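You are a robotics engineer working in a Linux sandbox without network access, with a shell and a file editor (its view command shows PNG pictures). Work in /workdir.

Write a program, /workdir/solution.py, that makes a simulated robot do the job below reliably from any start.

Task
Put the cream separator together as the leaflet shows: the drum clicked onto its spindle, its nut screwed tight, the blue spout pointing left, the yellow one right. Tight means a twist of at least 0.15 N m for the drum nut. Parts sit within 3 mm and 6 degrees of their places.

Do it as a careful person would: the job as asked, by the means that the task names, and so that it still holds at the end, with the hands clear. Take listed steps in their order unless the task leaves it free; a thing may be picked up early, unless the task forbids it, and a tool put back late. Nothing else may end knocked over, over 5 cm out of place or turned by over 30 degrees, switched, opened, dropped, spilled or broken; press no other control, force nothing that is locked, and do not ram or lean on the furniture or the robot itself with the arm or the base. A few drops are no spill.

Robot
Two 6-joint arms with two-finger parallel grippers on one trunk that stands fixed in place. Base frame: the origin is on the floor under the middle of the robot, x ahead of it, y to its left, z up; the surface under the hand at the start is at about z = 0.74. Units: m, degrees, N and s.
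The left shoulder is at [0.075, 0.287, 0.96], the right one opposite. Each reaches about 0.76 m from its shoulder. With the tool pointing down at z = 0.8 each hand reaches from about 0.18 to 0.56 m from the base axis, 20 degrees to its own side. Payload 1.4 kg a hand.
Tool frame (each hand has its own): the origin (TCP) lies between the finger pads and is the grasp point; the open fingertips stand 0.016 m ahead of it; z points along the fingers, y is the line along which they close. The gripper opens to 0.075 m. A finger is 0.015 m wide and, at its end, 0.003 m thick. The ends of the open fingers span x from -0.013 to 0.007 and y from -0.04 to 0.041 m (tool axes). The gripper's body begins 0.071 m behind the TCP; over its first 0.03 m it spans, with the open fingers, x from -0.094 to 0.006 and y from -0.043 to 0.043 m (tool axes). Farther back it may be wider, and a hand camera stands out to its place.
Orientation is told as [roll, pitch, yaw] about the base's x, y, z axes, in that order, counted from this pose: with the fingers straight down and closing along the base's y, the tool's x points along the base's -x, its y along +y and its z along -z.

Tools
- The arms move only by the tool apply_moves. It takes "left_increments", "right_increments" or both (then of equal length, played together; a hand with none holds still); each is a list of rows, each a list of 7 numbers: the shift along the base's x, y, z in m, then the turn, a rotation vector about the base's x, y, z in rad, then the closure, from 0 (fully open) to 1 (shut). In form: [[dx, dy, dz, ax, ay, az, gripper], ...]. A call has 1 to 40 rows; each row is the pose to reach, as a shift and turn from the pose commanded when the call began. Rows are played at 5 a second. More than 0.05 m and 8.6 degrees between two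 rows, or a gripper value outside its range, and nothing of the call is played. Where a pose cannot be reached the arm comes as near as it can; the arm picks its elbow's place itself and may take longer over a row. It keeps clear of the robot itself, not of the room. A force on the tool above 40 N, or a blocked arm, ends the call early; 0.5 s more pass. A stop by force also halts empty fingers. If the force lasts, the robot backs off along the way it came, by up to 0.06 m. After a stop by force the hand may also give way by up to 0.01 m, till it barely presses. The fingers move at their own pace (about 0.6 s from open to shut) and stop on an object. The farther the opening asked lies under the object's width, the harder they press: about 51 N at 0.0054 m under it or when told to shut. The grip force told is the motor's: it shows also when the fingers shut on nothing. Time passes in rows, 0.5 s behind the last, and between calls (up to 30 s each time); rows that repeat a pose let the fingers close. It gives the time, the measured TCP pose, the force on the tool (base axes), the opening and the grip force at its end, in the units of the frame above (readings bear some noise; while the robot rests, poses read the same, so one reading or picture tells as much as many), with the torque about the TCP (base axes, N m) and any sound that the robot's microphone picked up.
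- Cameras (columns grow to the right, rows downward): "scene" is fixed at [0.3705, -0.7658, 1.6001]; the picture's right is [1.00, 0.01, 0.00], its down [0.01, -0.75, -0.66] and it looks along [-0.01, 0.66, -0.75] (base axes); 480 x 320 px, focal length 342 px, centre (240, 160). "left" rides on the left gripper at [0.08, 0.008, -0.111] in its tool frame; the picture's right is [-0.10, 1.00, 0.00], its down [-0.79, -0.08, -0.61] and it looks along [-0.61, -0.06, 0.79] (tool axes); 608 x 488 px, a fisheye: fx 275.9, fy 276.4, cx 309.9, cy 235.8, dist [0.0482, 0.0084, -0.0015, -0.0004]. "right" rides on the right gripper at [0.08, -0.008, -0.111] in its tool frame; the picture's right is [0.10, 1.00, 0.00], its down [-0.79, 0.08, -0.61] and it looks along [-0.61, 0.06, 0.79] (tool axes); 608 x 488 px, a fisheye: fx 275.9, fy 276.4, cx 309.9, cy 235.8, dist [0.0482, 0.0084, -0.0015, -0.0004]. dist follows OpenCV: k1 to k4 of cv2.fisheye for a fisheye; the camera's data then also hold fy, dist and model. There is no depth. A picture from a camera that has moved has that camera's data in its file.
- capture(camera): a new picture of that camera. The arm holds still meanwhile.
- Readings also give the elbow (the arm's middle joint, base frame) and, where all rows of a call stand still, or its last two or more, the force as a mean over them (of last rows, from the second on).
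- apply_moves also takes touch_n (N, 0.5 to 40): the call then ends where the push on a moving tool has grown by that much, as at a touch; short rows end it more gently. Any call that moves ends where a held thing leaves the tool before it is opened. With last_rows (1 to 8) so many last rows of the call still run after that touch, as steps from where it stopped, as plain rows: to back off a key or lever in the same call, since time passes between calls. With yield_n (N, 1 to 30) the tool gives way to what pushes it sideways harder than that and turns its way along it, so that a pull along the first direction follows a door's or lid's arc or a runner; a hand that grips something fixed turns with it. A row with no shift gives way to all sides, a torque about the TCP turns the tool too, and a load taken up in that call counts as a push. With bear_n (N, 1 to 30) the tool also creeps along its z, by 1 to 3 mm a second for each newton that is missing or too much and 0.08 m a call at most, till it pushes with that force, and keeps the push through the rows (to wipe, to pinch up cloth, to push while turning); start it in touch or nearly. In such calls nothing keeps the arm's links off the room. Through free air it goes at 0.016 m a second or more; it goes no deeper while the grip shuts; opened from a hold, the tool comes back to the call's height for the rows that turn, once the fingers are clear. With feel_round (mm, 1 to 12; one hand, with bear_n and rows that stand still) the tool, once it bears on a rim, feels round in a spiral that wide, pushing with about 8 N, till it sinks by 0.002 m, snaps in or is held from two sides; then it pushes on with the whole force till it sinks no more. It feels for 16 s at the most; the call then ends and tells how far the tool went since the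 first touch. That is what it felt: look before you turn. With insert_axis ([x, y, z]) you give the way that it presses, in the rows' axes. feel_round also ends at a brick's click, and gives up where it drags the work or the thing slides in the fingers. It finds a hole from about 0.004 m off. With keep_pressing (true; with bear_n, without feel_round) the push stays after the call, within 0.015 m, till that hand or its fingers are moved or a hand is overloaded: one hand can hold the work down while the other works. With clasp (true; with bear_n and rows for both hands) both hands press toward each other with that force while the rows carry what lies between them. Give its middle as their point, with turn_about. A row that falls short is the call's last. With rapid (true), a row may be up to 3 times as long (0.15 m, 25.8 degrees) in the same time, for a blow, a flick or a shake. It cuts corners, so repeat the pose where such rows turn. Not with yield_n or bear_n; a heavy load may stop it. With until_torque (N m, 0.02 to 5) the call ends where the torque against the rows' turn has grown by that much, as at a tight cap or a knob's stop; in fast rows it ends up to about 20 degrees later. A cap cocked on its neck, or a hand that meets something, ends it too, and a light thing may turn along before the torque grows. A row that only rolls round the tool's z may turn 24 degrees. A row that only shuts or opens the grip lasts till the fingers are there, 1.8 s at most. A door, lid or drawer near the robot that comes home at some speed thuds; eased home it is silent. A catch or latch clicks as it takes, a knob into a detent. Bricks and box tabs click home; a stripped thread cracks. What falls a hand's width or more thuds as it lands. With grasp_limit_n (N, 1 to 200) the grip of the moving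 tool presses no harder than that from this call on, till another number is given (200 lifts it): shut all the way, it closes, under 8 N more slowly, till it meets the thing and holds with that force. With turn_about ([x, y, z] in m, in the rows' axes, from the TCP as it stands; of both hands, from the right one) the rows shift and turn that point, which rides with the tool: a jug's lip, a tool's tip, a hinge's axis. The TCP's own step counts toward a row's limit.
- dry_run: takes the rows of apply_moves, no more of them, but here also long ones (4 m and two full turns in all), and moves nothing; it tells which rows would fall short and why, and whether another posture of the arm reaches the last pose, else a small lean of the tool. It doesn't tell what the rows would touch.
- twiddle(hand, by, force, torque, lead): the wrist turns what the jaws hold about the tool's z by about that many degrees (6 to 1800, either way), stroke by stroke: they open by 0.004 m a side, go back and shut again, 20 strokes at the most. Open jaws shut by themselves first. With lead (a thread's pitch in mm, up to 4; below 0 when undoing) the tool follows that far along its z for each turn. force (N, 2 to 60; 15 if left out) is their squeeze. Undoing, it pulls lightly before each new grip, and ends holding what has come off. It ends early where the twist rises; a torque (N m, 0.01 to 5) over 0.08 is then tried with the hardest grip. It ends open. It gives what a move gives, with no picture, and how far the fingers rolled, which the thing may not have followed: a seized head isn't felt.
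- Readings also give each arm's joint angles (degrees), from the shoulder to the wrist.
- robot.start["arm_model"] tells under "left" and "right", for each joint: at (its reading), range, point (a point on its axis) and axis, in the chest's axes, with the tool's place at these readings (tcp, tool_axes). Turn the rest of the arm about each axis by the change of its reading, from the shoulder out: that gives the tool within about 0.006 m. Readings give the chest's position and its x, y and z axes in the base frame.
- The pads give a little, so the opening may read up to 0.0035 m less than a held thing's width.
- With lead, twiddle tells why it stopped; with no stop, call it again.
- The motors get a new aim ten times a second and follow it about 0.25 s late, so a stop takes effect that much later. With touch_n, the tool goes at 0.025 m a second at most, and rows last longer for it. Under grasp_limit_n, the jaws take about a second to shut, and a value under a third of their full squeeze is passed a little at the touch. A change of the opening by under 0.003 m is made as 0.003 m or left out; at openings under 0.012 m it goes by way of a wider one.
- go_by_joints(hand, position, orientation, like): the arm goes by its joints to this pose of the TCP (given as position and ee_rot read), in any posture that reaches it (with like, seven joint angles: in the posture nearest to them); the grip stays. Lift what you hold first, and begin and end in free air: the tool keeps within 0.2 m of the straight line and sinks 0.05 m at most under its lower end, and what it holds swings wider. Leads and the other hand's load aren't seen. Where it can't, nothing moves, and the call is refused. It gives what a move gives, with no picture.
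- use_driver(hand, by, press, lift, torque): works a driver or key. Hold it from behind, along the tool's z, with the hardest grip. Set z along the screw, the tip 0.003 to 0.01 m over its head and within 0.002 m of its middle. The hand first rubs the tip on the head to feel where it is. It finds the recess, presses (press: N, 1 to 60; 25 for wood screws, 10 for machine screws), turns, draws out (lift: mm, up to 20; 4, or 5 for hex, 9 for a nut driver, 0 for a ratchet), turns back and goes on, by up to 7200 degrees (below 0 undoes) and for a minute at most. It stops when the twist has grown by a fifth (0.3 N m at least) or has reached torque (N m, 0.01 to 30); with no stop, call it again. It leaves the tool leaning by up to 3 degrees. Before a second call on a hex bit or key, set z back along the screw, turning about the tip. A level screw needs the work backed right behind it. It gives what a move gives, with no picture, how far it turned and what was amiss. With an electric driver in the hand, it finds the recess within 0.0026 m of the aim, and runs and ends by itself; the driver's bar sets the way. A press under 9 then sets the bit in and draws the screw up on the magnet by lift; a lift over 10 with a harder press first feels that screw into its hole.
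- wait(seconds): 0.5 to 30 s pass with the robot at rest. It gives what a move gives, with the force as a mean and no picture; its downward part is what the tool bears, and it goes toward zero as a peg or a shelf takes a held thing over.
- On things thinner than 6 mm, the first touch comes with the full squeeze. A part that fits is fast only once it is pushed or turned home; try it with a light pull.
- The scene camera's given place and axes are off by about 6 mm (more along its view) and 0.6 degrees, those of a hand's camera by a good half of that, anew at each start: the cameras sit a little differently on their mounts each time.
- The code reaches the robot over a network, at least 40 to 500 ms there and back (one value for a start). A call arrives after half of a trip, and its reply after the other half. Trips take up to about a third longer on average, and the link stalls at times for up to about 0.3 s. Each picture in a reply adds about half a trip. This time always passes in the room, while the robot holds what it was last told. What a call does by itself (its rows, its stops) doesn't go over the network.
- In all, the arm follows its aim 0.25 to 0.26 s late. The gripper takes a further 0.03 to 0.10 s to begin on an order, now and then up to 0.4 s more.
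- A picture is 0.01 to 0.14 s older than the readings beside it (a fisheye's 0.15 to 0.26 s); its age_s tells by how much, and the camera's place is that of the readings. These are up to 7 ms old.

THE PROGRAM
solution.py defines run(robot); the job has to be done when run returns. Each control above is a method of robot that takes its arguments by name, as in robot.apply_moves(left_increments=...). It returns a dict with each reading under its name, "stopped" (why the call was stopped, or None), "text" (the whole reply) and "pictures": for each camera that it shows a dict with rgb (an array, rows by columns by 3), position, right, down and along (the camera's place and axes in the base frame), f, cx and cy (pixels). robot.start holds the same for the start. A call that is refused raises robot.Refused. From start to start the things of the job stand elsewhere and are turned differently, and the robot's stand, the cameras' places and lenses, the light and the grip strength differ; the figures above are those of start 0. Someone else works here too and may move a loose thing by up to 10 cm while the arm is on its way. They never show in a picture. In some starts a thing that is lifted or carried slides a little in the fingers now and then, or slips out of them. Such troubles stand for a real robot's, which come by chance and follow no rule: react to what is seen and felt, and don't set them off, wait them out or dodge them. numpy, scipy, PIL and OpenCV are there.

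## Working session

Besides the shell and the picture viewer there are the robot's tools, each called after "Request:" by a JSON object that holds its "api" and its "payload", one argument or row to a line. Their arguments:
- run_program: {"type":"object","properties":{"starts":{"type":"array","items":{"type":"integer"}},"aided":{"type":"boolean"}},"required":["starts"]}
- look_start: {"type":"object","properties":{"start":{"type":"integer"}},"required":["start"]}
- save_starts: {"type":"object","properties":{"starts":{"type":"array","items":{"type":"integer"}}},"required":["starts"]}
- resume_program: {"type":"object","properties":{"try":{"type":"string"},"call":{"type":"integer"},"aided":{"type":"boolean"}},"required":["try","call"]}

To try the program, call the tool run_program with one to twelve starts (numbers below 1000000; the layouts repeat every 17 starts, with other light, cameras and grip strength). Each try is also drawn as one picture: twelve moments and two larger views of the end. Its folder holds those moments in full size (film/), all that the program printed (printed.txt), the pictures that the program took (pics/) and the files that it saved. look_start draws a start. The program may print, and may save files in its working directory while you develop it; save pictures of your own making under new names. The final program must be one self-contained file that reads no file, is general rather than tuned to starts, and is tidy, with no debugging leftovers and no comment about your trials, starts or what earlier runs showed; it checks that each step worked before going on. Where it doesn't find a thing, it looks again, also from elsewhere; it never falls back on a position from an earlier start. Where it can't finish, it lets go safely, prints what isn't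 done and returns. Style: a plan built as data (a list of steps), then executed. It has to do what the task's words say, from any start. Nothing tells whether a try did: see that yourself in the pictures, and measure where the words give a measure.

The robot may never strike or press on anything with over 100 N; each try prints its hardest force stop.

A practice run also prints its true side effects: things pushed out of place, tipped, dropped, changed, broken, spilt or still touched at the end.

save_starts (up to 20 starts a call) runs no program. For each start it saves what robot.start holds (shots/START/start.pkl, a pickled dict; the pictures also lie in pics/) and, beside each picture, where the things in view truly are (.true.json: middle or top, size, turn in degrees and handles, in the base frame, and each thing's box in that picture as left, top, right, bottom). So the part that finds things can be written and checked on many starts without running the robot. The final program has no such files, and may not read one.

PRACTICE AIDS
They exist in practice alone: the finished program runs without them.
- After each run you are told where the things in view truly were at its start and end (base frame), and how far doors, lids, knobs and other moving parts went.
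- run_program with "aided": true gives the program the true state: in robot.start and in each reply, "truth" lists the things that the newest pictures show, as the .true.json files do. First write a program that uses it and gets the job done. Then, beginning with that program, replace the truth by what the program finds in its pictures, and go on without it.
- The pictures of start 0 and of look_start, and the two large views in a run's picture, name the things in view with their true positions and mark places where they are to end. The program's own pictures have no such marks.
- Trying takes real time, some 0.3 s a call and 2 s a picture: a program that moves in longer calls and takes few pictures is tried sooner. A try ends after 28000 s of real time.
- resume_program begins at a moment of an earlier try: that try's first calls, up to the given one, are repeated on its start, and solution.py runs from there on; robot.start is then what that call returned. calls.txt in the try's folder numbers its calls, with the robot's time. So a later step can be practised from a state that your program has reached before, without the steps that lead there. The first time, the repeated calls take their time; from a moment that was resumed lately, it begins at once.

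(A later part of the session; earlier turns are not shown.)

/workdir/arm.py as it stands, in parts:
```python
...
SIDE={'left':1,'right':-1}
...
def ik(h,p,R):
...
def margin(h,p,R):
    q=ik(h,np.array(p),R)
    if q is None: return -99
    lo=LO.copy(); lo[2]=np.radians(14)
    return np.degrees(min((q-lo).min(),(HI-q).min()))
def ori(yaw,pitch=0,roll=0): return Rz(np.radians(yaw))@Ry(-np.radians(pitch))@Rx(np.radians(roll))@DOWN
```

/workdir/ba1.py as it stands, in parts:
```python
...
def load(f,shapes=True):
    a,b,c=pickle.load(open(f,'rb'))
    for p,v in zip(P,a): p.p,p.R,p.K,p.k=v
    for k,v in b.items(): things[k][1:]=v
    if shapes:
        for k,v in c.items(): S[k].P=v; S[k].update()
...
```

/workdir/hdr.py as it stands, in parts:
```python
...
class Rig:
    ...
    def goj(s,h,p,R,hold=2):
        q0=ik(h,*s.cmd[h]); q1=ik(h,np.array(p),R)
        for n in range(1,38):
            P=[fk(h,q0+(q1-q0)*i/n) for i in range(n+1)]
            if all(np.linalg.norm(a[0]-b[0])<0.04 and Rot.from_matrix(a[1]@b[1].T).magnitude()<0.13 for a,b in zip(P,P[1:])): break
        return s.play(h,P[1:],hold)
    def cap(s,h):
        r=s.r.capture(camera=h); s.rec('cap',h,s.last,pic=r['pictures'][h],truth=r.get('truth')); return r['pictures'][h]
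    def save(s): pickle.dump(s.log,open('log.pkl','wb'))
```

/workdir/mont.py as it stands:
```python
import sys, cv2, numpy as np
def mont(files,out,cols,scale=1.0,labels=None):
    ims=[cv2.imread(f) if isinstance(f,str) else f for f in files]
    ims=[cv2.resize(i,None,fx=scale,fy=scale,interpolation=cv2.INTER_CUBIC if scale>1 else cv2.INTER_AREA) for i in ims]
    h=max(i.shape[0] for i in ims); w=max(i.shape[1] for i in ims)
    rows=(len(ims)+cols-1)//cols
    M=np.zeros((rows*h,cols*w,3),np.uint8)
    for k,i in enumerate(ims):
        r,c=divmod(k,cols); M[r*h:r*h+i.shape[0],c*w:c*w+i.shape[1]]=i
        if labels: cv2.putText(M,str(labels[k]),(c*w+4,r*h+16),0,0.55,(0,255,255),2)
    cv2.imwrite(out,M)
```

```bash
cd /workdir && cat > exp3.py <<'EOF'
VIEWS=[(0.30,0.48,0.99,35,5),(0.48,0.44,1.0,10,22),(0.50,0.22,1.0,-15,22),(0.44,0.02,1.0,-55,22),(0.30,0.0,0.97,-20,10),(0.33,0.12,0.97,30,0),(0.36,0.2,1.0,-70,10),(0.27,0.30,1.0,0,0)]
def run(robot):
    G=Rig(robot)
    park=lambda h:G.goj(h,[0.22,0.52*SIDE[h],1.03],ori(55*SIDE[h],15))
    park('right')
    for h in ('left','right'):
        s=SIDE[h]
        for x,y,z,a,b in VIEWS[::-1]:
            G.goj(h,[x,y*s,z],ori(a*s,b),hold=3); G.cap(h)
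        park(h)
    G.save()
EOF
cat arm.py hdr.py exp3.py > solution.py; python -c "
exec(open('solution.py').read())
for x,y,z,a,b in VIEWS: print(margin('left',[x,y,z],ori(a,b)),np.degrees(ik('left',np.array([x,y,z]),ori(a,b))).round())"
```

```text
13.531131182426876 [-37.  11.  89.  74.  90.  -2.]
22.650029602321236 [-19.  29.  64.  65.  87.  -8.]
22.235508031135254 [10. 30. 63. 66. 88. -5.]
15.829166760692543 [ 36.  38.  49.  72.  83. -18.]
16.708303782856994 [50. 26. 75. 71. 95. 30.]
12.466454519528874 [27. 16. 88. 76. 90. 57.]
12.602093557931704 [ 20.  10.  88.  75.  82. -49.]
7.920870966786485 [ -0.  -4. 104.  80.  90.  -0.]
```

Request:
{"api": "run_program", "payload": {
  "starts": [0,1,2,3,4,5,6,7,8]
}}

```text
start 0: the program ran to its end; ended at 57 s after 35 calls; force stops 0; side effects: none; picture: runs/009_start0/film.png
truly, at the start (base frame, m): cone disc middle [0.255, -0.142, 0.771], turned -91.0 degrees; cone disc middle [0.253, -0.23, 0.771], turned -91.0 degrees; cone disc middle [0.252, -0.318, 0.771], turned -91.0 degrees; cone disc middle [0.343, -0.144, 0.771], turned -91.0 degrees; cone disc middle [0.341, -0.232, 0.771], turned -91.0 degrees; cone disc middle [0.34, -0.32, 0.771], turned -91.0 degrees; top disc middle [0.431, -0.145, 0.777], turned -91.0 degrees; drum hood middle [0.281, 0.127, 0.769], turned 82.0 degrees; skim spout middle [0.282, 0.287, 0.765], turned 91.0 degrees; cream spout middle [0.423, 0.311, 0.765], turned 93.0 degrees; float chamber middle [0.503, 0.524, 0.758], turned 24.0 degrees; milk float middle [0.524, 0.069, 0.748], turned -125.0 degrees; milk tank middle [0.603, 0.228, 0.79], turned -100.0 degrees; tank stopper middle [0.428, -0.321, 0.813], turned -91.0 degrees; drum bottom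 middle [0.3, -0.002, 0.762], turned -9.0 degrees; drum nut middle [0.512, -0.134, 0.746], turned -156.0 degrees
truly, at the end (base frame, m): cone disc middle [0.255, -0.142, 0.771], turned -91.0 degrees; cone disc middle [0.253, -0.23, 0.771], turned -91.0 degrees; cone disc middle [0.252, -0.318, 0.771], turned -91.0 degrees; cone disc middle [0.343, -0.144, 0.771], turned -91.0 degrees; cone disc middle [0.341, -0.232, 0.771], turned -91.0 degrees; cone disc middle [0.34, -0.32, 0.771], turned -91.0 degrees; top disc middle [0.431, -0.145, 0.777], turned -91.0 degrees; drum hood middle [0.281, 0.127, 0.769], turned 82.0 degrees; skim spout middle [0.282, 0.287, 0.765], turned 91.0 degrees; cream spout middle [0.423, 0.311, 0.765], turned 93.0 degrees; float chamber middle [0.503, 0.524, 0.758], turned 24.0 degrees; milk float middle [0.524, 0.069, 0.748], turned -125.0 degrees; milk tank middle [0.603, 0.228, 0.79], turned -100.0 degrees; tank stopper middle [0.428, -0.321, 0.813], turned -91.0 degrees; drum bottom middle [0.3, -0.002, 0.762], turned -9.0 degrees; drum nut middle [0.512, -0.134, 0.746], turned -156.0 degrees

start 1: the program ran to its end; ended at 53 s after 35 calls; force stops 0; side effects: none; picture: runs/009_start1/film.png
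truly, at the start (base frame, m): cone disc middle [0.374, -0.136, 0.771], turned -92.0 degrees; cone disc middle [0.371, -0.224, 0.771], turned -92.0 degrees; cone disc middle [0.368, -0.312, 0.771], turned -92.0 degrees; cone disc middle [0.462, -0.139, 0.771], turned -92.0 degrees; cone disc middle [0.459, -0.227, 0.771], turned -92.0 degrees; cone disc middle [0.456, -0.315, 0.771], turned -92.0 degrees; top disc middle [0.55, -0.142, 0.777], turned -92.0 degrees; drum hood middle [0.33, 0.14, 0.769], turned -90.0 degrees; skim spout middle [0.335, 0.297, 0.765], turned 90.0 degrees; cream spout middle [0.48, 0.289, 0.765], turned 90.0 degrees; float chamber middle [0.481, 0.475, 0.758], turned -89.0 degrees; milk float middle [0.347, 0.063, 0.748], turned 90.0 degrees; milk tank middle [0.668, 0.198, 0.79], turned -32.0 degrees; tank stopper middle [0.544, -0.318, 0.813], turned -92.0 degrees; drum bottom middle [0.331, -0.028, 0.784], turned -92.0 degrees; drum nut middle [0.575, 0.003, 0.746], turned -129.0 degrees
truly, at the end (base frame, m): cone disc middle [0.374, -0.136, 0.771], turned -92.0 degrees; cone disc middle [0.371, -0.224, 0.771], turned -92.0 degrees; cone disc middle [0.368, -0.312, 0.771], turned -92.0 degrees; cone disc middle [0.462, -0.139, 0.771], turned -92.0 degrees; cone disc middle [0.459, -0.227, 0.771], turned -92.0 degrees; cone disc middle [0.456, -0.315, 0.771], turned -92.0 degrees; top disc middle [0.55, -0.142, 0.777], turned -92.0 degrees; drum hood middle [0.33, 0.14, 0.769], turned -90.0 degrees; skim spout middle [0.335, 0.297, 0.765], turned 90.0 degrees; cream spout middle [0.48, 0.289, 0.765], turned 90.0 degrees; float chamber middle [0.481, 0.475, 0.758], turned -89.0 degrees; milk float middle [0.347, 0.063, 0.748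], turned 90.0 degrees; milk tank middle [0.668, 0.198, 0.79], turned -32.0 degrees; tank stopper middle [0.544, -0.318, 0.813], turned -92.0 degrees; drum bottom middle [0.331, -0.028, 0.784], turned -92.0 degrees; drum nut middle [0.575, 0.003, 0.746], turned -129.0 degrees

start 2: the program ran to its end; ended at 60 s after 35 calls; force stops 0; side effects: none; picture: runs/009_start2/film.png
truly, at the start (base frame, m): cone disc middle [0.23, -0.248, 0.771], turned -78.0 degrees; cone disc middle [0.249, -0.334, 0.771], turned -78.0 degrees; cone disc middle [0.268, -0.42, 0.771], turned -78.0 degrees; cone disc middle [0.316, -0.229, 0.771], turned -78.0 degrees; cone disc middle [0.335, -0.315, 0.771], turned -78.0 degrees; cone disc middle [0.354, -0.401, 0.771], turned -78.0 degrees; top disc middle [0.402, -0.21, 0.777], turned -78.0 degrees; drum hood middle [0.455, -0.019, 0.769], turned -156.0 degrees; skim spout middle [0.234, 0.207, 0.765], turned 89.0 degrees; cream spout middle [0.397, 0.27, 0.765], turned 92.0 degrees; float chamber middle [0.41, 0.458, 0.758], turned 168.0 degrees; milk float middle [0.191, -0.004, 0.748], turned -85.0 degrees; milk tank middle [0.625, 0.27, 0.79], turned 131.0 degrees; tank stopper middle [0.44, -0.382, 0.813], turned -78.0 degrees; drum bottom middle [0.215, -0.091, 0.784], turned -90.0 degrees; drum nut middle [0.488, -0.128, 0.746], turned -175.0 degrees
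truly, at the end (base frame, m): cone disc middle [0.23, -0.248, 0.771], turned -78.0 degrees; cone disc middle [0.249, -0.334, 0.771], turned -78.0 degrees; cone disc middle [0.268, -0.42, 0.771], turned -78.0 degrees; cone disc middle [0.316, -0.229, 0.771], turned -78.0 degrees; cone disc middle [0.335, -0.315, 0.771], turned -78.0 degrees; cone disc middle [0.354, -0.401, 0.771], turned -78.0 degrees; top disc middle [0.402, -0.21, 0.777], turned -78.0 degrees; drum hood middle [0.455, -0.019, 0.769], turned -156.0 degrees; skim spout middle [0.234, 0.207, 0.765], turned 89.0 degrees; cream spout middle [0.397, 0.27, 0.765], turned 92.0 degrees; float chamber middle [0.41, 0.458, 0.758], turned 168.0 degrees; milk float middle [0.191, -0.004, 0.748], turned -85.0 degrees; milk tank middle [0.625, 0.27, 0.79], turned 131.0 degrees; tank stopper middle [0.44, -0.382, 0.813], turned -78.0 degrees; drum bottom middle [0.215, -0.091, 0.784], turned -90.0 degrees; drum nut middle [0.488, -0.128, 0.746], turned -175.0 degrees

start 3: the program ran to its end; ended at 52 s after 35 calls; force stops 0; side effects: none; picture: runs/009_start3/film.png
truly, at the start (base frame, m): cone disc middle [0.287, -0.182, 0.771], turned -90.0 degrees; cone disc middle [0.287, -0.27, 0.771], turned -90.0 degrees; cone disc middle [0.287, -0.358, 0.771], turned -90.0 degrees; cone disc middle [0.375, -0.182, 0.771], turned -90.0 degrees; cone disc middle [0.375, -0.27, 0.771], turned -90.0 degrees; cone disc middle [0.375, -0.358, 0.771], turned -90.0 degrees; top disc middle [0.463, -0.182, 0.777], turned -90.0 degrees; drum hood middle [0.626, 0.1, 0.769], turned 57.0 degrees; skim spout middle [0.269, 0.261, 0.765], turned 85.0 degrees; cream spout middle [0.455,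 0.169, 0.765], turned -83.0 degrees; float chamber middle [0.321, 0.521, 0.758], turned -83.0 degrees; milk float middle [0.272, 0.07, 0.748], turned -168.0 degrees; milk tank middle [0.586, 0.412, 0.79], turned 75.0 degrees; tank stopper middle [0.463, -0.358, 0.813], turned -90.0 degrees; drum bottom middle [0.467, -0.1, 0.762], turned -57.0 degrees; drum nut middle [0.551, -0.268, 0.746], turned -148.0 degrees
truly, at the end (base frame, m): cone disc middle [0.287, -0.182, 0.771], turned -90.0 degrees; cone disc middle [0.287, -0.27, 0.771], turned -90.0 degrees; cone disc middle [0.287, -0.358, 0.771], turned -90.0 degrees; cone disc middle [0.375, -0.182, 0.771], turned -90.0 degrees; cone disc middle [0.375, -0.27, 0.771], turned -90.0 degrees; cone disc middle [0.375, -0.358, 0.771], turned -90.0 degrees; top disc middle [0.463, -0.182, 0.777], turned -90.0 degrees; drum hood middle [0.626, 0.1, 0.769], turned 57.0 degrees; skim spout middle [0.269, 0.261, 0.765], turned 85.0 degrees; cream spout middle [0.455, 0.169, 0.765], turned -83.0 degrees; float chamber middle [0.321, 0.521, 0.758], turned -83.0 degrees; milk float middle [0.272, 0.07, 0.748], turned -168.0 degrees; milk tank middle [0.586, 0.412, 0.79], turned 75.0 degrees; tank stopper middle [0.463, -0.358, 0.813], turned -90.0 degrees; drum bottom middle [0.467, -0.1, 0.762], turned -57.0 degrees; drum nut middle [0.551, -0.268, 0.746], turned -148.0 degrees

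start 4: the program ran to its end; ended at 54 s after 35 calls; force stops 0; side effects: none; picture: runs/009_start4/film.png
truly, at the start (base frame, m): cone disc middle [0.28, -0.207, 0.771], turned -87.0 degrees; cone disc middle [0.284, -0.295, 0.771], turned -87.0 degrees; cone disc middle [0.288, -0.383, 0.771], turned -87.0 degrees; cone disc middle [0.368, -0.203, 0.771], turned -87.0 degrees; cone disc middle [0.372, -0.291, 0.771], turned -87.0 degrees; cone disc middle [0.376, -0.379, 0.771], turned -87.0 degrees; top disc middle [0.456, -0.199, 0.777], turned -87.0 degrees; drum hood middle [0.307, 0.133, 0.769], turned -143.0 degrees; skim spout middle [0.277, 0.325, 0.765], turned 88.0 degrees; cream spout middle [0.451, 0.234, 0.765], turned -100.0 degrees; float chamber middle [0.439, 0.422, 0.758], turned 80.0 degrees; milk float middle [0.515, 0.061, 0.748], turned 149.0 degrees; milk tank middle [0.68, 0.254, 0.79], turned 67.0 degrees; tank stopper middle [0.464, -0.375, 0.813], turned -87.0 degrees; drum bottom middle [0.291, 0.038, 0.762], turned 91.0 degrees; drum nut middle [0.448, -0.092, 0.746], turned -177.0 degrees
truly, at the end (base frame, m): cone disc middle [0.28, -0.207, 0.771], turned -87.0 degrees; cone disc middle [0.284, -0.295, 0.771], turned -87.0 degrees; cone disc middle [0.288, -0.383, 0.771], turned -87.0 degrees; cone disc middle [0.368, -0.203, 0.771], turned -87.0 degrees; cone disc middle [0.372, -0.291, 0.771], turned -87.0 degrees; cone disc middle [0.376, -0.379, 0.771], turned -87.0 degrees; top disc middle [0.456, -0.199, 0.777], turned -87.0 degrees; drum hood middle [0.307, 0.133, 0.769], turned -143.0 degrees; skim spout middle [0.277, 0.325, 0.765], turned 88.0 degrees; cream spout middle [0.451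, 0.234, 0.765], turned -100.0 degrees; float chamber middle [0.439, 0.422, 0.758], turned 80.0 degrees; milk float middle [0.515, 0.061, 0.748], turned 149.0 degrees; milk tank middle [0.68, 0.254, 0.79], turned 67.0 degrees; tank stopper middle [0.464, -0.375, 0.813], turned -87.0 degrees; drum bottom middle [0.291, 0.038, 0.762], turned 91.0 degrees; drum nut middle [0.448, -0.092, 0.746], turned -177.0 degrees

start 5: the program ran to its end; ended at 51 s after 35 calls; force stops 0; side effects: none; picture: runs/009_start5/film.png
truly, at the start (base frame, m): cone disc middle [0.298, -0.256, 0.771], turned -93.0 degrees; cone disc middle [0.293, -0.343, 0.771], turned -93.0 degrees; cone disc middle [0.289, -0.431, 0.771], turned -93.0 degrees; cone disc middle [0.386, -0.26, 0.771], turned -93.0 degrees; cone disc middle [0.381, -0.348, 0.771], turned -93.0 degrees; cone disc middle [0.377, -0.436, 0.771], turned -93.0 degrees; top disc middle [0.473, -0.264, 0.777], turned -93.0 degrees; drum hood middle [0.492, -0.129, 0.769], turned -165.0 degrees; skim spout middle [0.286, 0.24, 0.765], turned 78.0 degrees; cream spout middle [0.461, 0.233, 0.765], turned 104.0 degrees; float chamber middle [0.379, 0.463, 0.758], turned -166.0 degrees; milk float middle [0.293, -0.122, 0.748], turned -49.0 degrees; milk tank middle [0.671, 0.135, 0.79], turned 154.0 degrees; tank stopper middle [0.465, -0.44, 0.813], turned -93.0 degrees; drum bottom middle [0.319, 0.073, 0.762], turned 2.0 degrees; drum nut middle [0.403, -0.147, 0.746], turned 95.0 degrees
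truly, at the end (base frame, m): cone disc middle [0.298, -0.256, 0.771], turned -93.0 degrees; cone disc middle [0.293, -0.343, 0.771], turned -93.0 degrees; cone disc middle [0.289, -0.431, 0.771], turned -93.0 degrees; cone disc middle [0.386, -0.26, 0.771], turned -93.0 degrees; cone disc middle [0.381, -0.348, 0.771], turned -93.0 degrees; cone disc middle [0.377, -0.436, 0.771], turned -93.0 degrees; top disc middle [0.473, -0.264, 0.777], turned -93.0 degrees; drum hood middle [0.492, -0.129, 0.769], turned -165.0 degrees; skim spout middle [0.286, 0.24, 0.765], turned 78.0 degrees; cream spout middle [0.461, 0.233, 0.765], turned 104.0 degrees; float chamber middle [0.379, 0.463, 0.758], turned -166.0 degrees; milk float middle [0.293, -0.122, 0.748], turned -49.0 degrees; milk tank middle [0.671, 0.135, 0.79], turned 154.0 degrees; tank stopper middle [0.465, -0.44, 0.813], turned -93.0 degrees; drum bottom middle [0.319, 0.073, 0.762], turned 2.0 degrees; drum nut middle [0.403, -0.147, 0.746], turned 95.0 degrees

start 6: the program ran to its end; ended at 64 s after 35 calls; force stops 0; side effects: none; picture: runs/009_start6/film.png
truly, at the start (base frame, m): cone disc middle [0.328, -0.198, 0.771], turned -100.0 degrees; cone disc middle [0.313, -0.285, 0.771], turned -100.0 degrees; cone disc middle [0.297, -0.371, 0.771], turned -100.0 degrees; cone disc middle [0.414, -0.213, 0.771], turned -100.0 degrees; cone disc middle [0.399, -0.3, 0.771], turned -100.0 degrees; cone disc middle [0.384, -0.387, 0.771], turned -100.0 degrees; top disc middle [0.501, -0.229, 0.777], turned -100.0 degrees; drum hood middle [0.266, 0.139, 0.769], turned -64.0 degrees; skim spout middle [0.283, 0.427, 0.765], turned 80.0 degrees; cream spout middle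 [0.464, 0.209, 0.765], turned 105.0 degrees; float chamber middle [0.566, 0.42, 0.758], turned -70.0 degrees; milk float middle [0.304, 0.041, 0.748], turned 17.0 degrees; milk tank middle [0.662, 0.092, 0.79], turned -86.0 degrees; tank stopper middle [0.471, -0.402, 0.813], turned -100.0 degrees; drum bottom middle [0.321, -0.077, 0.784], turned -71.0 degrees; drum nut middle [0.527, 0.053, 0.746], turned -11.0 degrees
truly, at the end (base frame, m): cone disc middle [0.328, -0.198, 0.771], turned -100.0 degrees; cone disc middle [0.313, -0.285, 0.771], turned -100.0 degrees; cone disc middle [0.297, -0.371, 0.771], turned -100.0 degrees; cone disc middle [0.414, -0.213, 0.771], turned -100.0 degrees; cone disc middle [0.399, -0.3, 0.771], turned -100.0 degrees; cone disc middle [0.384, -0.387, 0.771], turned -100.0 degrees; top disc middle [0.501, -0.229, 0.777], turned -100.0 degrees; drum hood middle [0.266, 0.139, 0.769], turned -64.0 degrees; skim spout middle [0.283, 0.427, 0.765], turned 80.0 degrees; cream spout middle [0.464, 0.209, 0.765], turned 105.0 degrees; float chamber middle [0.566, 0.42, 0.758], turned -70.0 degrees; milk float middle [0.304, 0.041, 0.748], turned 17.0 degrees; milk tank middle [0.662, 0.092, 0.79], turned -86.0 degrees; tank stopper middle [0.471, -0.402, 0.813], turned -100.0 degrees; drum bottom middle [0.321, -0.077, 0.784], turned -71.0 degrees; drum nut middle [0.527, 0.053, 0.746], turned -11.0 degrees

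start 7: the program ran to its end; ended at 60 s after 35 calls; force stops 0; side effects: none; picture: runs/009_start7/film.png
truly, at the start (base frame, m): cone disc middle [0.213, -0.161, 0.771], turned -92.0 degrees; cone disc middle [0.21, -0.248, 0.771], turned -92.0 degrees; cone disc middle [0.207, -0.336, 0.771], turned -92.0 degrees; cone disc middle [0.301, -0.164, 0.771], turned -92.0 degrees; cone disc middle [0.298, -0.252, 0.771], turned -92.0 degrees; cone disc middle [0.295, -0.34, 0.771], turned -92.0 degrees; top disc middle [0.389, -0.167, 0.777], turned -92.0 degrees; drum hood middle [0.44, -0.052, 0.769], turned -151.0 degrees; skim spout middle [0.236, 0.412, 0.765], turned 93.0 degrees; cream spout middle [0.383, 0.293, 0.765], turned 100.0 degrees; float chamber middle [0.466, 0.478, 0.758], turned -86.0 degrees; milk float middle [0.231, 0.145, 0.748], turned 93.0 degrees; milk tank middle [0.604, 0.292, 0.79], turned -68.0 degrees; tank stopper middle [0.383, -0.343, 0.813], turned -92.0 degrees; drum bottom middle [0.32, -0.02, 0.762], turned -39.0 degrees; drum nut middle [0.495, -0.182, 0.746], turned -153.0 degrees
truly, at the end (base frame, m): cone disc middle [0.213, -0.161, 0.771], turned -92.0 degrees; cone disc middle [0.21, -0.248, 0.771], turned -92.0 degrees; cone disc middle [0.207, -0.336, 0.771], turned -92.0 degrees; cone disc middle [0.301, -0.164, 0.771], turned -92.0 degrees; cone disc middle [0.298, -0.252, 0.771], turned -92.0 degrees; cone disc middle [0.295, -0.34, 0.771], turned -92.0 degrees; top disc middle [0.389, -0.167, 0.777], turned -92.0 degrees; skim spout middle [0.236, 0.412, 0.765], turned 93.0 degrees; cream spout middle [0.383, 0.293, 0.765], turned 100.0 degrees; float chamber middle [0.466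, 0.478, 0.758], turned -86.0 degrees; milk float middle [0.231, 0.145, 0.748], turned 93.0 degrees; milk tank middle [0.604, 0.292, 0.79], turned -68.0 degrees; tank stopper middle [0.383, -0.343, 0.813], turned -92.0 degrees; drum bottom middle [0.32, -0.02, 0.762], turned -39.0 degrees; drum nut middle [0.495, -0.182, 0.746], turned -153.0 degrees; drying board middle [0.298, -0.252, 0.762], turned -92.0 degrees

start 8: the program ran to its end; ended at 58 s after 35 calls; force stops 0; side effects: none; picture: runs/009_start8/film.png
truly, at the start (base frame, m): cone disc middle [0.397, -0.216, 0.771], turned -85.0 degrees; cone disc middle [0.405, -0.304, 0.771], turned -85.0 degrees; cone disc middle [0.414, -0.392, 0.771], turned -85.0 degrees; cone disc middle [0.485, -0.208, 0.771], turned -85.0 degrees; cone disc middle [0.493, -0.296, 0.771], turned -85.0 degrees; cone disc middle [0.501, -0.383, 0.771], turned -85.0 degrees; top disc middle [0.572, -0.2, 0.777], turned -85.0 degrees; drum hood middle [0.394, 0.039, 0.769], turned 41.0 degrees; skim spout middle [0.384, 0.247, 0.765], turned 86.0 degrees; cream spout middle [0.526, 0.143, 0.765], turned -91.0 degrees; float chamber middle [0.486, 0.47, 0.758], turned -17.0 degrees; milk float middle [0.406, -0.065, 0.748], turned 93.0 degrees; milk tank middle [0.708, 0.257, 0.79], turned -91.0 degrees; tank stopper middle [0.589, -0.375, 0.813], turned -85.0 degrees; drum bottom middle [0.649, -0.057, 0.762], turned -19.0 degrees; drum nut middle [0.676, -0.255, 0.746], turned 36.0 degrees
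truly, at the end (base frame, m): cone disc middle [0.397, -0.216, 0.771], turned -85.0 degrees; cone disc middle [0.405, -0.304, 0.771], turned -85.0 degrees; cone disc middle [0.414, -0.392, 0.771], turned -85.0 degrees; cone disc middle [0.485, -0.208, 0.771], turned -85.0 degrees; cone disc middle [0.493, -0.296, 0.771], turned -85.0 degrees; cone disc middle [0.501, -0.383, 0.771], turned -85.0 degrees; top disc middle [0.572, -0.2, 0.777], turned -85.0 degrees; drum hood middle [0.394, 0.039, 0.769], turned 41.0 degrees; skim spout middle [0.384, 0.247, 0.765], turned 86.0 degrees; cream spout middle [0.526, 0.143, 0.765], turned -91.0 degrees; float chamber middle [0.486, 0.47, 0.758], turned -17.0 degrees; milk tank middle [0.708, 0.257, 0.79], turned -91.0 degrees; tank stopper middle [0.589, -0.375, 0.813], turned -85.0 degrees; drum bottom middle [0.649, -0.057, 0.762], turned -19.0 degrees; drum nut middle [0.676, -0.255, 0.746], turned 36.0 degrees; drying board middle [0.493, -0.296, 0.762], turned -85.0 degrees
```

```bash
cd /workdir && python -c "
from mont import *
import pickle
L=pickle.load(open('runs/009_start8/log.pkl','rb')); C=[e for e in L if e['kind']=='cap']
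mont([cv2.rotate(e['pic']['rgb'][:370,:,::-1],cv2.ROTATE_180) for e in C],'v/a.png',4,0.8,labels=list(range(16)))"
```

```text
(no output)
```

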